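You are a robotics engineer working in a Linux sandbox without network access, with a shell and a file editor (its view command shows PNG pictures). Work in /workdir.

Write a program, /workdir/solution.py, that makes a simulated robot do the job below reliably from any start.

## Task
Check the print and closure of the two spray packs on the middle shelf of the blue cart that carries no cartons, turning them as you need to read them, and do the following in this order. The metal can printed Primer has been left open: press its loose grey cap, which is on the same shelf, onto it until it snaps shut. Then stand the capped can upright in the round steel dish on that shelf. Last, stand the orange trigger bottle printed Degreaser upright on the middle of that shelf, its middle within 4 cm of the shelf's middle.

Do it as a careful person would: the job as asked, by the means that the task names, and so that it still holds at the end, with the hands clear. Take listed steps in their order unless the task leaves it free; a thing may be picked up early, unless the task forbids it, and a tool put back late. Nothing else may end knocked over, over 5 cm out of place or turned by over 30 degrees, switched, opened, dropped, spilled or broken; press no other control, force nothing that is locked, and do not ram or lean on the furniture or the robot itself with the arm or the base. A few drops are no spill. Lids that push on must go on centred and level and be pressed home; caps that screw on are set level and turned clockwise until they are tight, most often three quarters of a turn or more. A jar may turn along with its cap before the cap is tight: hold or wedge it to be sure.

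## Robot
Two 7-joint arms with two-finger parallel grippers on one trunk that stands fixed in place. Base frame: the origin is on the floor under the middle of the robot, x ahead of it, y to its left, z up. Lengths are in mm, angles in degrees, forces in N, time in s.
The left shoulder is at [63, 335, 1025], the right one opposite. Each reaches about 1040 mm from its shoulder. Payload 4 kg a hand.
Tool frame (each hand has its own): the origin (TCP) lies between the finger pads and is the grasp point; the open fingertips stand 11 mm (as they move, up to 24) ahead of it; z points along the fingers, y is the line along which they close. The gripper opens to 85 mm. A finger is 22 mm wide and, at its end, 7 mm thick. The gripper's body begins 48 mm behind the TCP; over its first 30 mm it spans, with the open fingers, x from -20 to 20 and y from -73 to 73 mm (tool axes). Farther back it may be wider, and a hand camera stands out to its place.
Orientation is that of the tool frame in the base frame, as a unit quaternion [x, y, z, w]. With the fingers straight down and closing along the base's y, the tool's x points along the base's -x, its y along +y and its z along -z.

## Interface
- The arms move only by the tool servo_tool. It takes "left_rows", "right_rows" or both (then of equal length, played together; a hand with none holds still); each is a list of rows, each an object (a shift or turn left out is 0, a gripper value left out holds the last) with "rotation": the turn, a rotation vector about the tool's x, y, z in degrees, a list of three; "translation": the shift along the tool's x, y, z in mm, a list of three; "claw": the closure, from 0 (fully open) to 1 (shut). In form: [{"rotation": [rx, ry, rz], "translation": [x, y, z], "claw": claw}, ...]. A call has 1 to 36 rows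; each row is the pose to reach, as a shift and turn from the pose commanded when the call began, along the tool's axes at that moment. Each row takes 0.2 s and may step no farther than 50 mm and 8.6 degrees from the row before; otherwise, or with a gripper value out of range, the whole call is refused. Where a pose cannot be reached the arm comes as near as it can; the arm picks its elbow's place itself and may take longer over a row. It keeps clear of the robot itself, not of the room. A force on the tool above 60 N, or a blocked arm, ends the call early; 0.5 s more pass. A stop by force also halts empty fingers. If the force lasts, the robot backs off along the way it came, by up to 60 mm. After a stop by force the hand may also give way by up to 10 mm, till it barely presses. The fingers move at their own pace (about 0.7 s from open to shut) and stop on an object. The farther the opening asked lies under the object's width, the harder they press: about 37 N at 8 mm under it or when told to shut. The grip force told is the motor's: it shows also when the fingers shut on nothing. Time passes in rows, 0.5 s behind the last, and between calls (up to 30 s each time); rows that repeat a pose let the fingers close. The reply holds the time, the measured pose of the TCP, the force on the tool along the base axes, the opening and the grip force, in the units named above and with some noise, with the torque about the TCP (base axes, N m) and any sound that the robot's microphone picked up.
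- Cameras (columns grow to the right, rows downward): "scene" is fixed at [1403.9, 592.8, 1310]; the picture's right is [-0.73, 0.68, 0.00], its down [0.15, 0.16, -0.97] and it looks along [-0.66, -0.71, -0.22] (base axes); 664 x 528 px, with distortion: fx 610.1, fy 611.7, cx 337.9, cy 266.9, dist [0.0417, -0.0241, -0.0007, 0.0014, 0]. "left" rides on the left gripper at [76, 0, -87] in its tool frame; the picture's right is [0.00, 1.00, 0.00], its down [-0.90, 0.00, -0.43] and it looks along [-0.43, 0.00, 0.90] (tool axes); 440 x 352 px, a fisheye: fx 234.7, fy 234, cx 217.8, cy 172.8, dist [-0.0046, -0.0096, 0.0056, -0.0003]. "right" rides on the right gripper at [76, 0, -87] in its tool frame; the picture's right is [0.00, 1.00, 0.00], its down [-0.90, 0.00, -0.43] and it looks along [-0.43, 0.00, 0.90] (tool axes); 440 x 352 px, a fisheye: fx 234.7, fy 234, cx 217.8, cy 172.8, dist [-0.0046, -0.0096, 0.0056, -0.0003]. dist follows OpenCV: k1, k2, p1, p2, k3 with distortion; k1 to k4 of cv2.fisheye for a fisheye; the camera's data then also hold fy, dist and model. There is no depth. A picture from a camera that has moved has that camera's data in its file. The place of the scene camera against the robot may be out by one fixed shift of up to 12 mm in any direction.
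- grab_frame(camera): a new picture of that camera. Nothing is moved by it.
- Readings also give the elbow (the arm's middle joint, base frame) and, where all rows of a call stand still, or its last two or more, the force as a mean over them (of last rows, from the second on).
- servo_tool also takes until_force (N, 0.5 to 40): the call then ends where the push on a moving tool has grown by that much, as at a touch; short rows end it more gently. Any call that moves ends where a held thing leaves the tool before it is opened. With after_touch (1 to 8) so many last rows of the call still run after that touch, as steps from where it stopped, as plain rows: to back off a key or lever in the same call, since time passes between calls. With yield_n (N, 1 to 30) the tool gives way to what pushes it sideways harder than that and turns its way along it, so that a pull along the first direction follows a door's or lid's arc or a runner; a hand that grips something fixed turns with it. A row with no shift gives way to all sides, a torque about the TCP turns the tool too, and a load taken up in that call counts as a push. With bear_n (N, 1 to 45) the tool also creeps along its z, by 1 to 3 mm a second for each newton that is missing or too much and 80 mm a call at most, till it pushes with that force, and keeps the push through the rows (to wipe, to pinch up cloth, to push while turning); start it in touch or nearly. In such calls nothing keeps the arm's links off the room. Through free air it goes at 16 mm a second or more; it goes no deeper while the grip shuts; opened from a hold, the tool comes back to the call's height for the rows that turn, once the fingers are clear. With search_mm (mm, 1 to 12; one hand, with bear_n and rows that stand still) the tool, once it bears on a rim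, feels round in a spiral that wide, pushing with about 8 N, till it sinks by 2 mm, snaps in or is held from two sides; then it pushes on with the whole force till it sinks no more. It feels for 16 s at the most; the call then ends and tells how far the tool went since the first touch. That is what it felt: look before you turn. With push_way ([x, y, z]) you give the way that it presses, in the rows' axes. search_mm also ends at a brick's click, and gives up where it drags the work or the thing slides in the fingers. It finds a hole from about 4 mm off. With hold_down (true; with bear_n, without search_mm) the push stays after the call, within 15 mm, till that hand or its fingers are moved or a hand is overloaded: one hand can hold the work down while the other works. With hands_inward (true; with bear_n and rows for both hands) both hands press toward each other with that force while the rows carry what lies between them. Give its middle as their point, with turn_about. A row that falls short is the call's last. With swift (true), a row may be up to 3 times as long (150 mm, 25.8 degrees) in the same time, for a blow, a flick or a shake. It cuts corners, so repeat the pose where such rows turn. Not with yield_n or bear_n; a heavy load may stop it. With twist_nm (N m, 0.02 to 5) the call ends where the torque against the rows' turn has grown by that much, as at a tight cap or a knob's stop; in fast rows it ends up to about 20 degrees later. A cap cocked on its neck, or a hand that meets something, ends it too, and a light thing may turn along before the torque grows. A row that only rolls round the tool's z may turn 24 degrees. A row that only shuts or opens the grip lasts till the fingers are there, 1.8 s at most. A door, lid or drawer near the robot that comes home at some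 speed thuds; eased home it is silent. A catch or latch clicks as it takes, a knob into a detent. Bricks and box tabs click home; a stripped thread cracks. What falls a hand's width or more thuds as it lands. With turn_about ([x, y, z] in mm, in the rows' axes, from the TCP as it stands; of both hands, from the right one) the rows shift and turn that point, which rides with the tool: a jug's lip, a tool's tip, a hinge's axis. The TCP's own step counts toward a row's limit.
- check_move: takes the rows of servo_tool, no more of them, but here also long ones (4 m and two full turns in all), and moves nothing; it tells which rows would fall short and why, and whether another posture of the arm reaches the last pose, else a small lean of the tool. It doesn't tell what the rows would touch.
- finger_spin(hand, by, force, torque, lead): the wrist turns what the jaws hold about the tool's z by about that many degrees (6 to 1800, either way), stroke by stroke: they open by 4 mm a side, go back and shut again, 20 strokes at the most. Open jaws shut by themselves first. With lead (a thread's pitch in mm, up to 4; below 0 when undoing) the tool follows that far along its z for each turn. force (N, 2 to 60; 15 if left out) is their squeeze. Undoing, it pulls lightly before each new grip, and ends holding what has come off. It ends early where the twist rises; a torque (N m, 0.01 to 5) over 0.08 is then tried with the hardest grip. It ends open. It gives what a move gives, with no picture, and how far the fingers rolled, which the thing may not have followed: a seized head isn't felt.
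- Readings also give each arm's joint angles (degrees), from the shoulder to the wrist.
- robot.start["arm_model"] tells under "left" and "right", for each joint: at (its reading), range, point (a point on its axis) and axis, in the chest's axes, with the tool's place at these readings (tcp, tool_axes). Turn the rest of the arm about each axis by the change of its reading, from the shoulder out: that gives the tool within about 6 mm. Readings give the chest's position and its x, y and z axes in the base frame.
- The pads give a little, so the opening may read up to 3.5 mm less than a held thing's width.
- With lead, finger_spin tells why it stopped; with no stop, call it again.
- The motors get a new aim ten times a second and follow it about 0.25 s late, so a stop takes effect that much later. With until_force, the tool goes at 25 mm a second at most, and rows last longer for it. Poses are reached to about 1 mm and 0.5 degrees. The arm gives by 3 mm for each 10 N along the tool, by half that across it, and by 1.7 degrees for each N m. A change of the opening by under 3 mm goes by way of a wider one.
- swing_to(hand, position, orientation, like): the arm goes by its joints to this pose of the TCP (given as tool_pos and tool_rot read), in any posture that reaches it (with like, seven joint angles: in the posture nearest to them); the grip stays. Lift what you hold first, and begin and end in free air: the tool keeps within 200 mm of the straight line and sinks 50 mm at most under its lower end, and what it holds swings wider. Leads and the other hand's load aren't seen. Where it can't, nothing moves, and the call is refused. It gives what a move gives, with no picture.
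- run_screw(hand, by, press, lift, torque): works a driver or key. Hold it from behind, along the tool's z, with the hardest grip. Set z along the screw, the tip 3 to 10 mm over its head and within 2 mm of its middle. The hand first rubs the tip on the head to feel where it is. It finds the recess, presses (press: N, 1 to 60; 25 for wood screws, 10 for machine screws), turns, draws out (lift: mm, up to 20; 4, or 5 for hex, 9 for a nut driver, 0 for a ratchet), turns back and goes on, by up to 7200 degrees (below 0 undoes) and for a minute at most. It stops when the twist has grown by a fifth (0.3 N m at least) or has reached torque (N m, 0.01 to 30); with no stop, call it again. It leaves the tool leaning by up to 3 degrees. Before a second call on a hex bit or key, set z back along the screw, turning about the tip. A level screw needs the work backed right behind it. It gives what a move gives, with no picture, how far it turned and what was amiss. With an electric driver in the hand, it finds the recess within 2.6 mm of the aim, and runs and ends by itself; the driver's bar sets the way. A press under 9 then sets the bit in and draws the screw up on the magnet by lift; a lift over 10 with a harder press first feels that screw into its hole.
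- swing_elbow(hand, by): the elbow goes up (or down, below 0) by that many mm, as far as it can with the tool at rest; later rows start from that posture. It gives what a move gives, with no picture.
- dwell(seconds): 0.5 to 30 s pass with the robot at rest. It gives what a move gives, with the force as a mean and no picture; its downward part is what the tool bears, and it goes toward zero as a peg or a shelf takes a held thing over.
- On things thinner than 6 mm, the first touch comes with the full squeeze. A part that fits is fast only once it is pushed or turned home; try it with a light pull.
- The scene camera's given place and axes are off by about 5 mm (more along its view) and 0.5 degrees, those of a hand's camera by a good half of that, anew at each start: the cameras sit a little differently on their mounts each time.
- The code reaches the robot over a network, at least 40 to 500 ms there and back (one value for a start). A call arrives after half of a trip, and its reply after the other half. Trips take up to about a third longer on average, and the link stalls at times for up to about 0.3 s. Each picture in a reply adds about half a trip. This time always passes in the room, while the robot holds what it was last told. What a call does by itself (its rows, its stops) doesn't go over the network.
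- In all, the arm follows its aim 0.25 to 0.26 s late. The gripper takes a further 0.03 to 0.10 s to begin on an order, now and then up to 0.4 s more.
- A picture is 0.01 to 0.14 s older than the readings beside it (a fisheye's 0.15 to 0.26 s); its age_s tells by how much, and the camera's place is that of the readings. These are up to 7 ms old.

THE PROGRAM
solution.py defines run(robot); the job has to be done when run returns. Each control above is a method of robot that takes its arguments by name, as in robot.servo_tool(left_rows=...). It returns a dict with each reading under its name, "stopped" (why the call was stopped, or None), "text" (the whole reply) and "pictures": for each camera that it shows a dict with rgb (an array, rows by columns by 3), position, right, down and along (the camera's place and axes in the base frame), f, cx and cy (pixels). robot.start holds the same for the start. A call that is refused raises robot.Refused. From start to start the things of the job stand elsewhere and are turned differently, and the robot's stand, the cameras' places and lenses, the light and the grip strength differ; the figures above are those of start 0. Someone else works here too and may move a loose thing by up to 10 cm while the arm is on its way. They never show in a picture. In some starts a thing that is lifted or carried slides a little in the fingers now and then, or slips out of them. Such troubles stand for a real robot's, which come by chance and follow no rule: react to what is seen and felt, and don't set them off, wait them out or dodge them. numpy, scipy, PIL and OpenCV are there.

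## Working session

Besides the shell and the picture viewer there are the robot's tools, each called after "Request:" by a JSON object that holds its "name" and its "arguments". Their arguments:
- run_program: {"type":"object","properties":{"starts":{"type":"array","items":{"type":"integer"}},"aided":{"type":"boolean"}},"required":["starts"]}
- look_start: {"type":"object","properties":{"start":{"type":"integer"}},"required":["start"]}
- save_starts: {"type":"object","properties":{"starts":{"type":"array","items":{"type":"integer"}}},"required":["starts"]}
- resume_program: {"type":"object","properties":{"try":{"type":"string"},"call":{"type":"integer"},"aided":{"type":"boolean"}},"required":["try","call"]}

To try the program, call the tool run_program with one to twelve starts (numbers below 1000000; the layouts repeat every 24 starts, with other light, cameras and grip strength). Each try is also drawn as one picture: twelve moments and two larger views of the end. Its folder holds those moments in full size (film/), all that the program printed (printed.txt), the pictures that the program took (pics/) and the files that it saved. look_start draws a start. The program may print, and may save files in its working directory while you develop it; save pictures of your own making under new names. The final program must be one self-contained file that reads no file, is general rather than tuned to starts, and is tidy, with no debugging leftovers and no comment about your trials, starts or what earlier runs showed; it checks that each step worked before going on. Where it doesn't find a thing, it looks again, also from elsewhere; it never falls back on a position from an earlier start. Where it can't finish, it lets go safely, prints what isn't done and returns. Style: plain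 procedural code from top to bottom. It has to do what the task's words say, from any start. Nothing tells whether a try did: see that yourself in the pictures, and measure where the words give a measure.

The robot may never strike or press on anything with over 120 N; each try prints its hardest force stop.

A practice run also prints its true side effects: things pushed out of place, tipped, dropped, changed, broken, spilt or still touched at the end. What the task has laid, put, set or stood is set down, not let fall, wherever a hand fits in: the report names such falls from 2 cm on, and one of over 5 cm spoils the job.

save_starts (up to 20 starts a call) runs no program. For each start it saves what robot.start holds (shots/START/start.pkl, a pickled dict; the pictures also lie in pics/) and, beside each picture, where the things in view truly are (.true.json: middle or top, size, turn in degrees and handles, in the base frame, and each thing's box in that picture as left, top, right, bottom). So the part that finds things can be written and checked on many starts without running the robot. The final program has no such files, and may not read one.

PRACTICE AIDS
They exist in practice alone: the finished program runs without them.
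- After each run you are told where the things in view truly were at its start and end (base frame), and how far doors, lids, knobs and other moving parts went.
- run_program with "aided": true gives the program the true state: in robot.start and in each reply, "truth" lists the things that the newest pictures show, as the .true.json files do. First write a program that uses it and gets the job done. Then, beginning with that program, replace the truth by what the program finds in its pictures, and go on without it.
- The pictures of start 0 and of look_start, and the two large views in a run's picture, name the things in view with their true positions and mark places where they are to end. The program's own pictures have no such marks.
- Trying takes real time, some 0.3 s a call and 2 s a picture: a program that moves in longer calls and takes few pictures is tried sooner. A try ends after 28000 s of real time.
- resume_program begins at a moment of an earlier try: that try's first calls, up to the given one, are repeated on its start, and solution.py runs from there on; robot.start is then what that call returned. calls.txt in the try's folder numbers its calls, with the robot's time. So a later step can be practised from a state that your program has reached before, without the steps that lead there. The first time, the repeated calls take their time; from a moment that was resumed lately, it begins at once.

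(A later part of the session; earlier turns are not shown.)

```bash
cd /workdir; wc -l dev/p*.py; cat dev/make.sh
```

```text
   35 dev/p1_head.py
  222 dev/p2_see.py
   63 dev/p2b_cart.py
  101 dev/p3_plan.py
  193 dev/p4_move.py
  419 dev/p5_job.py
   68 dev/p9_dev.py
 1101 total
cd /workdir/dev; cat p1_head.py p2_see.py p2b_cart.py p3_plan.py p4_move.py p5_job.py > final.py
if [ "$1" = dev ]; then cat final.py p9_dev.py > ../solution.py; else cp final.py ../solution.py; fi
python3 -m py_compile ../solution.py; wc -l final.py
```

```bash
cd /workdir/dev; cat p1_head.py p2_see.py
```

```text
"""Cap the primer can, stand it in the steel dish and centre the degreaser bottle on the shelf.

Lengths are in mm and angles in degrees. A place is (x, y, z, yaw) of a thing's foot, in the base
frame. The cart's own frame has its origin under the shelf's middle and x pointing into the cart.
"""
import itertools
from collections import namedtuple
from types import SimpleNamespace

import cv2
import numpy as np
from scipy.spatial.transform import Rotation

SHELF_Z = 885.0
DISH_FLOOR = 14.0
CAP_SEAT = 147.0
ANY, GREY, ORANGE, BLUE = range(4)

# The TCP's height on the thing, the most that a slide may make of it, how far the thing's axis lies ahead of
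# the TCP, the hand's pitch, the least width between the fingers and the carrying height.
Grip = namedtuple("Grip", "height top ahead pitch width lift")
CAP_FROM_ABOVE = Grip(height=40, top=50, ahead=1, pitch=24, width=65, lift=18)
CAP_LEVEL = Grip(height=36, top=41, ahead=2, pitch=3, width=65, lift=20)
CAN_GRIP = Grip(height=88, top=110, ahead=-4, pitch=5, width=64, lift=58)
BOTTLE_GRIP = Grip(height=62, top=88, ahead=0, pitch=8, width=54, lift=16)
STAND_OFF = 85

# The least outline match that counts as seen, from afar and with the fingers in the way.
SEEN = {"cart": 0.44, "cap": 0.5, "can": 0.41, "dish": 0.34, "bottle": 0.45}
SEEN_CLOSE = 0.2


class Trouble(Exception):
    """A step did not go as planned."""

# ---------------------------------------------------------------- pictures

def turn_z(yaw):
    """Rotation matrices about the vertical."""
    angle = np.radians(yaw)
    cos, sin, zero = np.cos(angle), np.sin(angle), np.zeros_like(angle)
    return np.stack([cos, -sin, zero, sin, cos, zero, zero, zero, zero + 1], -1).reshape(np.shape(yaw) + (3, 3))


def grid(*ranges):
    return np.array(list(itertools.product(*ranges)), float)


def unit(vectors):
    return vectors / np.linalg.norm(vectors, axis=-1, keepdims=True)


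def placed(points, places):
    """Points of a thing in the base frame, for one place or for many."""
    return points @ turn_z(-places[..., 3]) + places[..., None, :3]


def make_view(picture, shift=0.0):
    image = cv2.GaussianBlur(picture["rgb"].astype(np.float32), (0, 0), 0.7)
    free = np.zeros(image.shape[:2], np.float32)
    free[3:-3, 3:-3] = 1
    axes = np.array([picture["right"], picture["down"], picture["along"]], float)
    return dict(picture, image=image, free=free, axes=axes, eye=np.array(picture["position"]) + shift)


def project(view, points):
    local = (points - view["eye"]) @ view["axes"].T
    across = np.hypot(local[..., 0], local[..., 1]) + 1e-9
    angle = np.arctan2(across, local[..., 2])
    k = view["dist"]
    if view["model"] == "fisheye":
        radius = np.minimum(angle, 1.5)
        radius = radius * np.polyval([k[3], k[2], k[1], k[0], 1], radius ** 2)
    else:
        radius = np.tan(np.minimum(angle, 0.85))
        radius = radius * np.polyval([k[4], k[1], k[0], 1], radius ** 2)
    return local[..., :2] * (radius / across)[..., None] * [view["f"], view["fy"]] + [view["cx"], view["cy"]]


def sample(image, pixels):
    return cv2.remap(image, pixels.astype(np.float32), None, cv2.INTER_LINEAR)


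def ramp(value, low, high):
    return np.clip((value - low) / (high - low), 0, 1)


def tones(colour):
    """How much each colour counts as ANY, GREY, ORANGE and BLUE."""
    red, green, blue = np.moveaxis(colour, -1, 0)
    light = colour.max(-1)
    grey = ramp((light - colour.min(-1)) / (light + 15), 0.45, 0.3) * ramp(light, 30, 70)
    orange = ramp((red - blue) / (red + 20), 0.3, 0.55) * ramp((red - green) / (red + 20), 0.1, 0.22)
    return np.ones_like(grey), grey, orange, ramp((blue - red) / (blue + 80), 0.2, 0.4)


def edge_match(view, ends, tone, reach):
    """How clearly the picture shows edges (places x edges x 2 ends x 3) that have the tone on their right."""
    pixels = project(view, ends)
    middle, along = pixels.mean(2), pixels[:, :, 1] - pixels[:, :, 0]
    width = 1.0 + reach * view["f"] / np.linalg.norm(ends[:, :, 0] - view["eye"], axis=-1)
    along *= (width / (np.linalg.norm(along, axis=-1) + 1e-9))[..., None]
    inward = along[..., ::-1] * [-1, 1]
    inner = sample(view["image"], middle + inward)
    across = np.linalg.norm(inner - sample(view["image"], middle - inward), axis=-1)
    lengthwise = np.linalg.norm(inner - sample(view["image"], middle + inward + 2 * along), axis=-1)
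    match = np.choose(tone, tones(inner)) * across / (across + lengthwise + 25)
    seen = sample(view["free"], middle)
    return (match * seen).sum(1) / (0.75 * seen.sum(1) + 0.25 * len(tone))


def refine(match, guess, scales, steps):
    """Climb match(candidates, step) on ever finer grids; a scale of 0 holds that coordinate."""
    offsets = grid(*[np.arange(-2, 3) * scale if scale else [0] for scale in scales])
    offsets = offsets[np.argsort(np.abs(offsets).sum(1))]
    for step in steps:
        for _ in range(3):
            scores = match(guess + offsets * step, step)
            guess = guess + offsets[scores.argmax()] * step
            if scores.argmax() == 0:
                break
    return guess, scores.max()


# ---------------------------------------------------------------- outlines of the things

def edges(tone, corners, count):
    """Cut a clockwise line through the corners into edges; a row is (end, end, tone)."""
    corners = np.array(corners, float)
    length = np.r_[0, np.cumsum(np.linalg.norm(np.diff(corners, axis=0), axis=1))]
    cuts = np.linspace(0, length[-1], count + 1)
    points = np.stack([np.interp(cuts, length, column) for column in corners.T], 1)
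    return [(a, b, tone) for a, b in zip(points[:-1], points[1:])]


def sides(tone, rings, count):
    """Both flanks of a stack of rings, each (offset, height, half length, half width)."""
    return (edges(tone, [ring + (-90,) for ring in rings], count)
            + edges(tone, [ring + (90,) for ring in rings[::-1]], count))


def arc(tone, ring, start, end, count):
    """Part of a ring: 0 faces the camera, -90 is its left flank and -180 its far side."""
    return edges(tone, [ring + (start,), ring + (end,)], count)


def face(tone, half_width, corners, count):
    """Part of the rim of a flat side face, as (offset, height), clockwise when the offsets grow to the left."""
    return edges(tone, [corner + (0, half_width, 0) for corner in corners], count)


def outline(*parts):
    rows = sum(parts, [])
    return np.array([row[:2] for row in rows]), np.array([row[2] for row in rows])


def disc(height, radius):
    return 0, height, radius, radius


CAN_BODY = sides(ANY, [disc(5, 31.5), disc(143, 31.7)], 20) + arc(ANY, disc(0.5, 32.5), 70, -70, 10)
OUTLINES = {
    "cap": outline(sides(GREY, [disc(2, 31), disc(44, 31)], 8), arc(GREY, disc(51, 30.8), -80, -280, 28),
                   arc(GREY, disc(0.5, 31), 70, -70, 14)),
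    "open can": outline(CAN_BODY, arc(ORANGE, disc(144.8, 31.7), -70, 70, 24),
                        sides(GREY, [disc(150, 30.2), disc(161, 23)], 4),
                        sides(GREY, [disc(168, 6.3), disc(177, 6.3)], 3), arc(GREY, disc(178, 6.3), -120, -240, 3)),
    "capped can": outline(CAN_BODY, arc(ORANGE, disc(CAP_SEAT, 32.8), -70, 70, 24),
                          sides(GREY, [disc(149, 32.1), disc(191, 31.2)], 10), arc(GREY, disc(198.2, 29), -100, -260, 16)),
    "dish": outline(arc(GREY, disc(42.4, 74.5), 180, -180, 64)),
    "bottle": outline(
        sides(ORANGE, [(0, 6, 40.3, 28), (0, 60, 41, 27), (0, 79, 40.5, 28), (0, 99, 33.5, 25), disc(136, 14),
                       disc(146, 12.6), disc(160, 12.8)], 30),
        arc(ORANGE, (0, 2, 39.5, 25), 70, -70, 10),
        sides(ORANGE, [disc(165, 15.8), disc(184, 15.8)], 4), arc(ORANGE, disc(163.3, 15.8), 60, -60, 5),
        sides(ORANGE, [(44.3, 158, 2.5, 3), (46, 173, 3.5, 3), (40, 197, 4, 3)], 7),
        arc(ORANGE, (51, 220.5, 7, 7), -120, -240, 3), arc(ORANGE, (51, 206.5, 7, 7), 60, -60, 3),
        face(ORANGE, 6.5, [(57, 208), (57, 220)], 2), face(GREY, 9.5, [(43.5, 207), (43.5, 221)], 2),
        arc(GREY, (12, 223, 34, 14), -120, -240, 6), face(GREY, 13, [(-22, 223), (-30.5, 214), (-38, 186)], 7),
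        face(GREY, 7, [(-31, 182), (-14, 191), (14, 193.3), (40, 201.5)], 11)),
}


def outline_match(view, name, places, reach):
    """How well the thing's outline fits the picture at each of the places."""
    ends, tone = OUTLINES[name]
    offset, height, length, width, around = np.moveaxis(ends, -1, 0)
    eye = ((view["eye"] - places[:, None, :3]) @ turn_z(places[:, 3]))[:, None]
    around = np.radians(around)
    around = np.where((eye[..., 2] < height) & (np.cos(around) < 0), np.pi - around, around)
    distance = np.hypot(eye[..., 0] - offset, eye[..., 1])
    normal = (np.arctan2(eye[..., 1], eye[..., 0] - offset) + around
              - np.arcsin(np.minimum(width / distance, 1)) * np.sin(around))
    cos, sin = length * np.cos(normal), width * np.sin(normal)
    size = np.hypot(cos, sin) + 1e-9
    points = np.stack([offset + length * cos / size, width * sin / size, height + 0 * size], -1)
    points = np.where(((length == 0) & (eye[..., 1] < 0))[..., None], points[:, :, ::-1], points)
    points = placed(points.reshape(len(places), -1, 3), places)
    return edge_match(view, points.reshape(len(places), -1, 2, 3), tone, reach)


def thing_match(view, name, places, reach):
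    shapes = ("open can", "capped can") if name == "can" else (name,)
    return np.max([outline_match(view, shape, places, reach) for shape in shapes], axis=0)


def fit_thing(view, name, guesses, scales=(1, 1, 0), steps=(1.2, 0.6, 0.3)):
    """The place near one of the guesses where the thing's outline fits best, and how well."""
    scales = *scales, 3 if name == "bottle" else 0
    return max((refine(lambda places, step: thing_match(view, name, places, step), guess, scales, steps)
                for guess in guesses), key=lambda fit: fit[1])


def fit_standing(view, name, guess):
    """Like fit_thing from a rough guess; shading can mislead about the distance, so several are tried."""
    rough, _ = fit_thing(view, name, [guess], steps=(5, 2.5))
    away = np.r_[unit(rough[:2] - view["eye"][:2]), 0, 0]
    return fit_thing(view, name, [guess, *(rough + away * distance for distance in (-18, -9, 0, 9))])


PAD_EDGES = outline(*[edges(GREY, [(11, a, -26), (11, a, 11.5), (11, b, 11.5), (11, b, -26), (11, a, -26)], 40)
                      for a, b in ((-49.8, -44.5), (44.5, 49.8))])


def camera_shift(view, position, axes):
    """How far the hand camera sits from its stated place (tool axes), told by the open fingers' pads."""
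    ends, tone = PAD_EDGES

    def match(shifts, step):
        return edge_match(view, (ends - shifts[:, None, None]) @ axes.T + position, tone, step)

    guesses = grid(*[np.arange(-8, 9, 1.0)] * 3)
    return refine(match, guesses[match(guesses, 0.8).argmax()], (1, 1, 1), (0.5, 0.25))


def hand_boxes(opening):
    """The hand in tool axes, as (low corner, high corner); the first five are in its camera's view."""
    half, ahead = opening / 2, 13 * (1 - (opening / 85) ** 2)
    jaw = np.array([[(-11, half, ahead - 26), (11, half + 9, ahead + 11)],
                    [(-18, half - 6, -50), (18, half + 31, ahead - 28)]])
    span = 56 + opening / 5
    rest = np.array([[(-20, -span, -80), (20, span, -48)], [(-54, -42, -118), (42, 42, -80)],
                     [(42, -22, -112), (97, 22, -84)], [(0, -46, -160), (68, 46, -136)],
                     [(-42, -42, -240), (42, 42, -118)], [(-56, -56, -390), (56, 56, -240)]])
    return np.concatenate([jaw, np.sort(jaw * [1, -1, 1], 1), rest])


def box_points(box, spacing):
    """Points along the edges of a box."""
    points = grid(*[np.linspace(low, high, int((high - low) / spacing) + 2) for low, high in box.T])
    return points[((points == box[0]) | (points == box[1])).sum(1) >= 2]


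def cover(view, points):
    """Leave out of the view what lies behind a convex body."""
    cv2.fillConvexPoly(view["free"], cv2.convexHull(project(view, points).round().astype(np.int32)), 0)
```

```bash
cd /workdir/dev; cat p2b_cart.py p3_plan.py
```

```text
# ---------------------------------------------------------------- the carts

def cart_beams():
    levels = ((205, 240), (520, 555), (861, 895), (1204, 1238))
    posts = [[(x - 21, y - 23, 200), (x + 21, y + 23, 1238)] for x, y in grid((-241, 241), (-246, 246))]
    ends = [[(x - 19, -223, low), (x + 19, 223, high)] for x in (-241, 241) for low, high in levels]
    flanks = [[(-220, y - 16, low), (220, y + 16, high)] for y in (-253, 253) for low, high in levels]
    return np.array(posts + ends + flanks, float)


BEAMS = cart_beams()
CART_BOXES = np.concatenate([BEAMS[BEAMS[:, 1, 2] > 800], [[(-222, -237, 861), (222, 237, SHELF_Z)],
                                                          [(-222, -237, 1216), (222, 237, 1238)]]])
RAIL_EDGES = outline(*[edges(BLUE, line, 24) for line in (
    [(-223, 210, 895), (-223, -210, 895)], [(-257, -210, 862), (-257, 210, 862)],
    [(-190, -240, 885), (200, -240, 885)], [(200, -267.5, 895), (-150, -267.5, 895)],
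    [(200, 248, 885), (-190, 248, 885)], [(-150, 269.5, 895), (200, 269.5, 895)],
    [(230, -200, 885), (230, 200, 885)])])


def find_carts(views):
    """Places of the blue carts, from how much of a cart's frame falls on blue in the pictures."""
    maps = [(tones(view["image"])[BLUE] - 0.45) * view["free"] for view in views]
    cores = [np.linspace(*(beam + np.outer((1, -1), np.minimum((beam[1] - beam[0]) / 2, 22))), 7)[1:-1] for beam in BEAMS]
    skins = [box_points(beam + [[3], [-3]], 80) for beam in BEAMS]

    def match(places, parts):
        points = placed(np.concatenate(parts), places)
        return sum(sample(blue, project(view, points)).mean(1) for view, blue in zip(views, maps))

    places = grid(np.arange(620, 1260, 20), np.arange(-1000, 900, 20), [0], np.arange(-42, 43, 6))
    scores = np.concatenate([match(part, cores) for part in np.array_split(places, 40)])
    carts = []
    while scores.max() > 0.1 and len(carts) < 2:
        cart, _ = refine(lambda near, _: match(near, skins), places[scores.argmax()], (1, 1, 0, 0.25), (10, 5, 2.5))
        carts.append(cart)
        scores[np.linalg.norm(places[:, :2] - cart[:2], axis=1) < 500] = 0
    return carts


def carton_share(views, cart):
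    """The share of the cart's lower shelf that shows cardboard instead of the black mat."""
    points = placed(grid(np.linspace(-190, 0, 12), np.linspace(-170, 170, 20), [548]), cart)[None]
    card = shown = 0
    for view in views:
        pixels = project(view, points)
        colour, seen = sample(view["image"], pixels), sample(view["free"], pixels)
        seen *= 1 - tones(colour)[BLUE]
        card += (seen * (colour[..., 0] > 1.15 * colour[..., 2] + 10)).sum()
        shown += seen.sum()
    return (card + 5) / (shown + 10)


def fit_cart(view, cart):
    """The cart's place to a few mm, from the blue rails around the mat."""
    ends, tone = RAIL_EDGES

    def match(places, step):
        return edge_match(view, placed(ends.reshape(-1, 3), places).reshape(len(places), -1, 2, 3), tone, step)

    return refine(match, cart, (1, 1, 0, 0.25), (10, 5, 2.5, 1.2, 0.6))


# ---------------------------------------------------------------- room and reach
# A spot is (x, y, z, yaw, pitch) of the TCP, with the camera up and the fingers closing sideways.

BODIES = {  # upright cylinders: offset along the thing, radius, bottom, top
    "cap": [(0, 33, 0, 51)],
    "can": [(0, 33, 0, 198)],
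    "dish": [(0, 75, 0, 42)],
    "bottle": [(-15, 26, 0, 100), (15, 26, 0, 100), (0, 28, 100, 120), (0, 19, 120, 135), (0, 14, 135, 190),
               (-26, 15, 180, 220), (0, 15, 190, 225), (25, 15, 195, 225), (46, 12, 200, 225), (42, 5, 155, 200)],
}
SIDE = {"left": 1, "right": -1}
UPPER_ARM, FOREARM, HAND = 420.8, 314.4, 309.5


def body_points(cylinders):
    angles = np.radians(np.arange(0, 360, 22.5))
    return np.array([(offset + radius * np.cos(angle), radius * np.sin(angle), height)
                     for offset, radius, bottom, top in cylinders
                     for height in np.linspace(bottom, top, int((top - bottom) / 40) + 2) for angle in angles])


def spot_axes(spots):
    return Rotation.from_euler("ZY", spots[..., 3:], degrees=True).as_matrix() @ [[0, 0, 1], [0, -1, 0], [1, 0, 0]]


def backed(spot, distance):
    """The spot drawn back along the fingers."""
    return spot - distance * np.r_[spot_axes(spot)[:, 2], 0, 0]


def raised(spot, height):
    return spot + [0, 0, height, 0, 0]


def between(corners, step, turn):
    """Spots along straight lines through the corners, without the first."""
    lines = []
    for start, end in zip(corners[:-1], corners[1:]):
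        count = max(np.linalg.norm((end - start)[:3]) / step, np.linalg.norm((end - start)[3:]) / turn)
        lines.append(np.linspace(start, end, int(count) + 2)[1:])
    return np.concatenate(lines)


def arm_links(hand, spots):
    """The wrist's distance from the shoulder, and the directions of upper arm and forearm with the elbow up."""
    wrist = spots[:, :3] - HAND * spot_axes(spots)[:, :, 2] - [60, 335 * SIDE[hand], 1025]
    span = np.linalg.norm(wrist, axis=1, keepdims=True)
    ahead = wrist / span
    up = unit([0, 0, 1] - ahead * ahead[:, 2:])
    outward = 0.94 * up + 0.34 * SIDE[hand] * np.cross(up, ahead)
    cos = np.clip((UPPER_ARM ** 2 + span ** 2 - FOREARM ** 2) / (2 * UPPER_ARM * span), -1, 1)
    upper = unit(cos * ahead + np.sqrt(1 - cos ** 2) * outward)
    return span[:, 0], upper, unit(wrist - UPPER_ARM * upper)


def joint_angles(hand, spot):
    """A posture for the spot from which the whole shelf can be reached without turning the wrist over."""
    _, (upper,), (fore,) = arm_links(hand, spot[None])
    shoulder = np.arctan(upper[1] / upper[0]), np.sign(upper[0]) * np.arccos(upper[2])
    frame = Rotation.from_euler("ZY", shoulder)
    fore = frame.inv().apply(fore)
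    elbow = np.arctan2(fore[1], fore[0]), np.arccos(fore[2])
    frame = frame * Rotation.from_euler("ZY", elbow)
    roll, bend, twist = (frame.inv() * Rotation.from_matrix(spot_axes(spot) * [-1, -1, 1])).as_euler("ZYZ")
    wrist = roll % (2 * np.pi) - np.pi, -bend, twist % (2 * np.pi) - np.pi
    side = SIDE[hand]
    return np.degrees(np.r_[shoulder, elbow, wrist]) * [-side, 1, side, 1, side, 1, side]


def reach_gaps(hand, spots):
    """How far the arm stays from full stretch, from full fold and from its wrist's limit."""
    span, _, fore = arm_links(hand, spots)
    bend = np.degrees(np.arccos(np.clip((fore * spot_axes(spots)[:, :, 2]).sum(1), -1, 1)))
    return np.array([730 - span.max(), (span.min() - 260) / 2, 116 - bend.max()])


def room_gaps(points, carts, things):
    """The least distance from the points to each part of the carts and of the things."""
    gaps = []
    for cart in carts:
        local = (points - cart[:3]) @ turn_z(cart[3])
        for low, high in CART_BOXES:
            outside = np.maximum(low - local, local - high)
            gaps.append((np.linalg.norm(np.maximum(outside, 0), axis=1) + np.minimum(outside.max(1), 0)).min())
    for cylinders, place in things:
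        local = (points - place[:3]) @ turn_z(place[3])
        for offset, radius, bottom, top in cylinders:
            sideways = np.hypot(local[:, 0] - offset, local[:, 1]) - radius
            gaps.append(np.maximum(sideways, np.maximum(bottom - local[:, 2], local[:, 2] - top)).min())
    return np.array(gaps)


def swept(points, spots):
    """Points that ride with the tool, at each of the spots."""
    return (points @ np.swapaxes(spot_axes(spots), 1, 2) + spots[:, None, :3]).reshape(-1, 3)


def hand_points(opening):
    return np.concatenate([box_points(box, 16) for box in hand_boxes(opening)])
```

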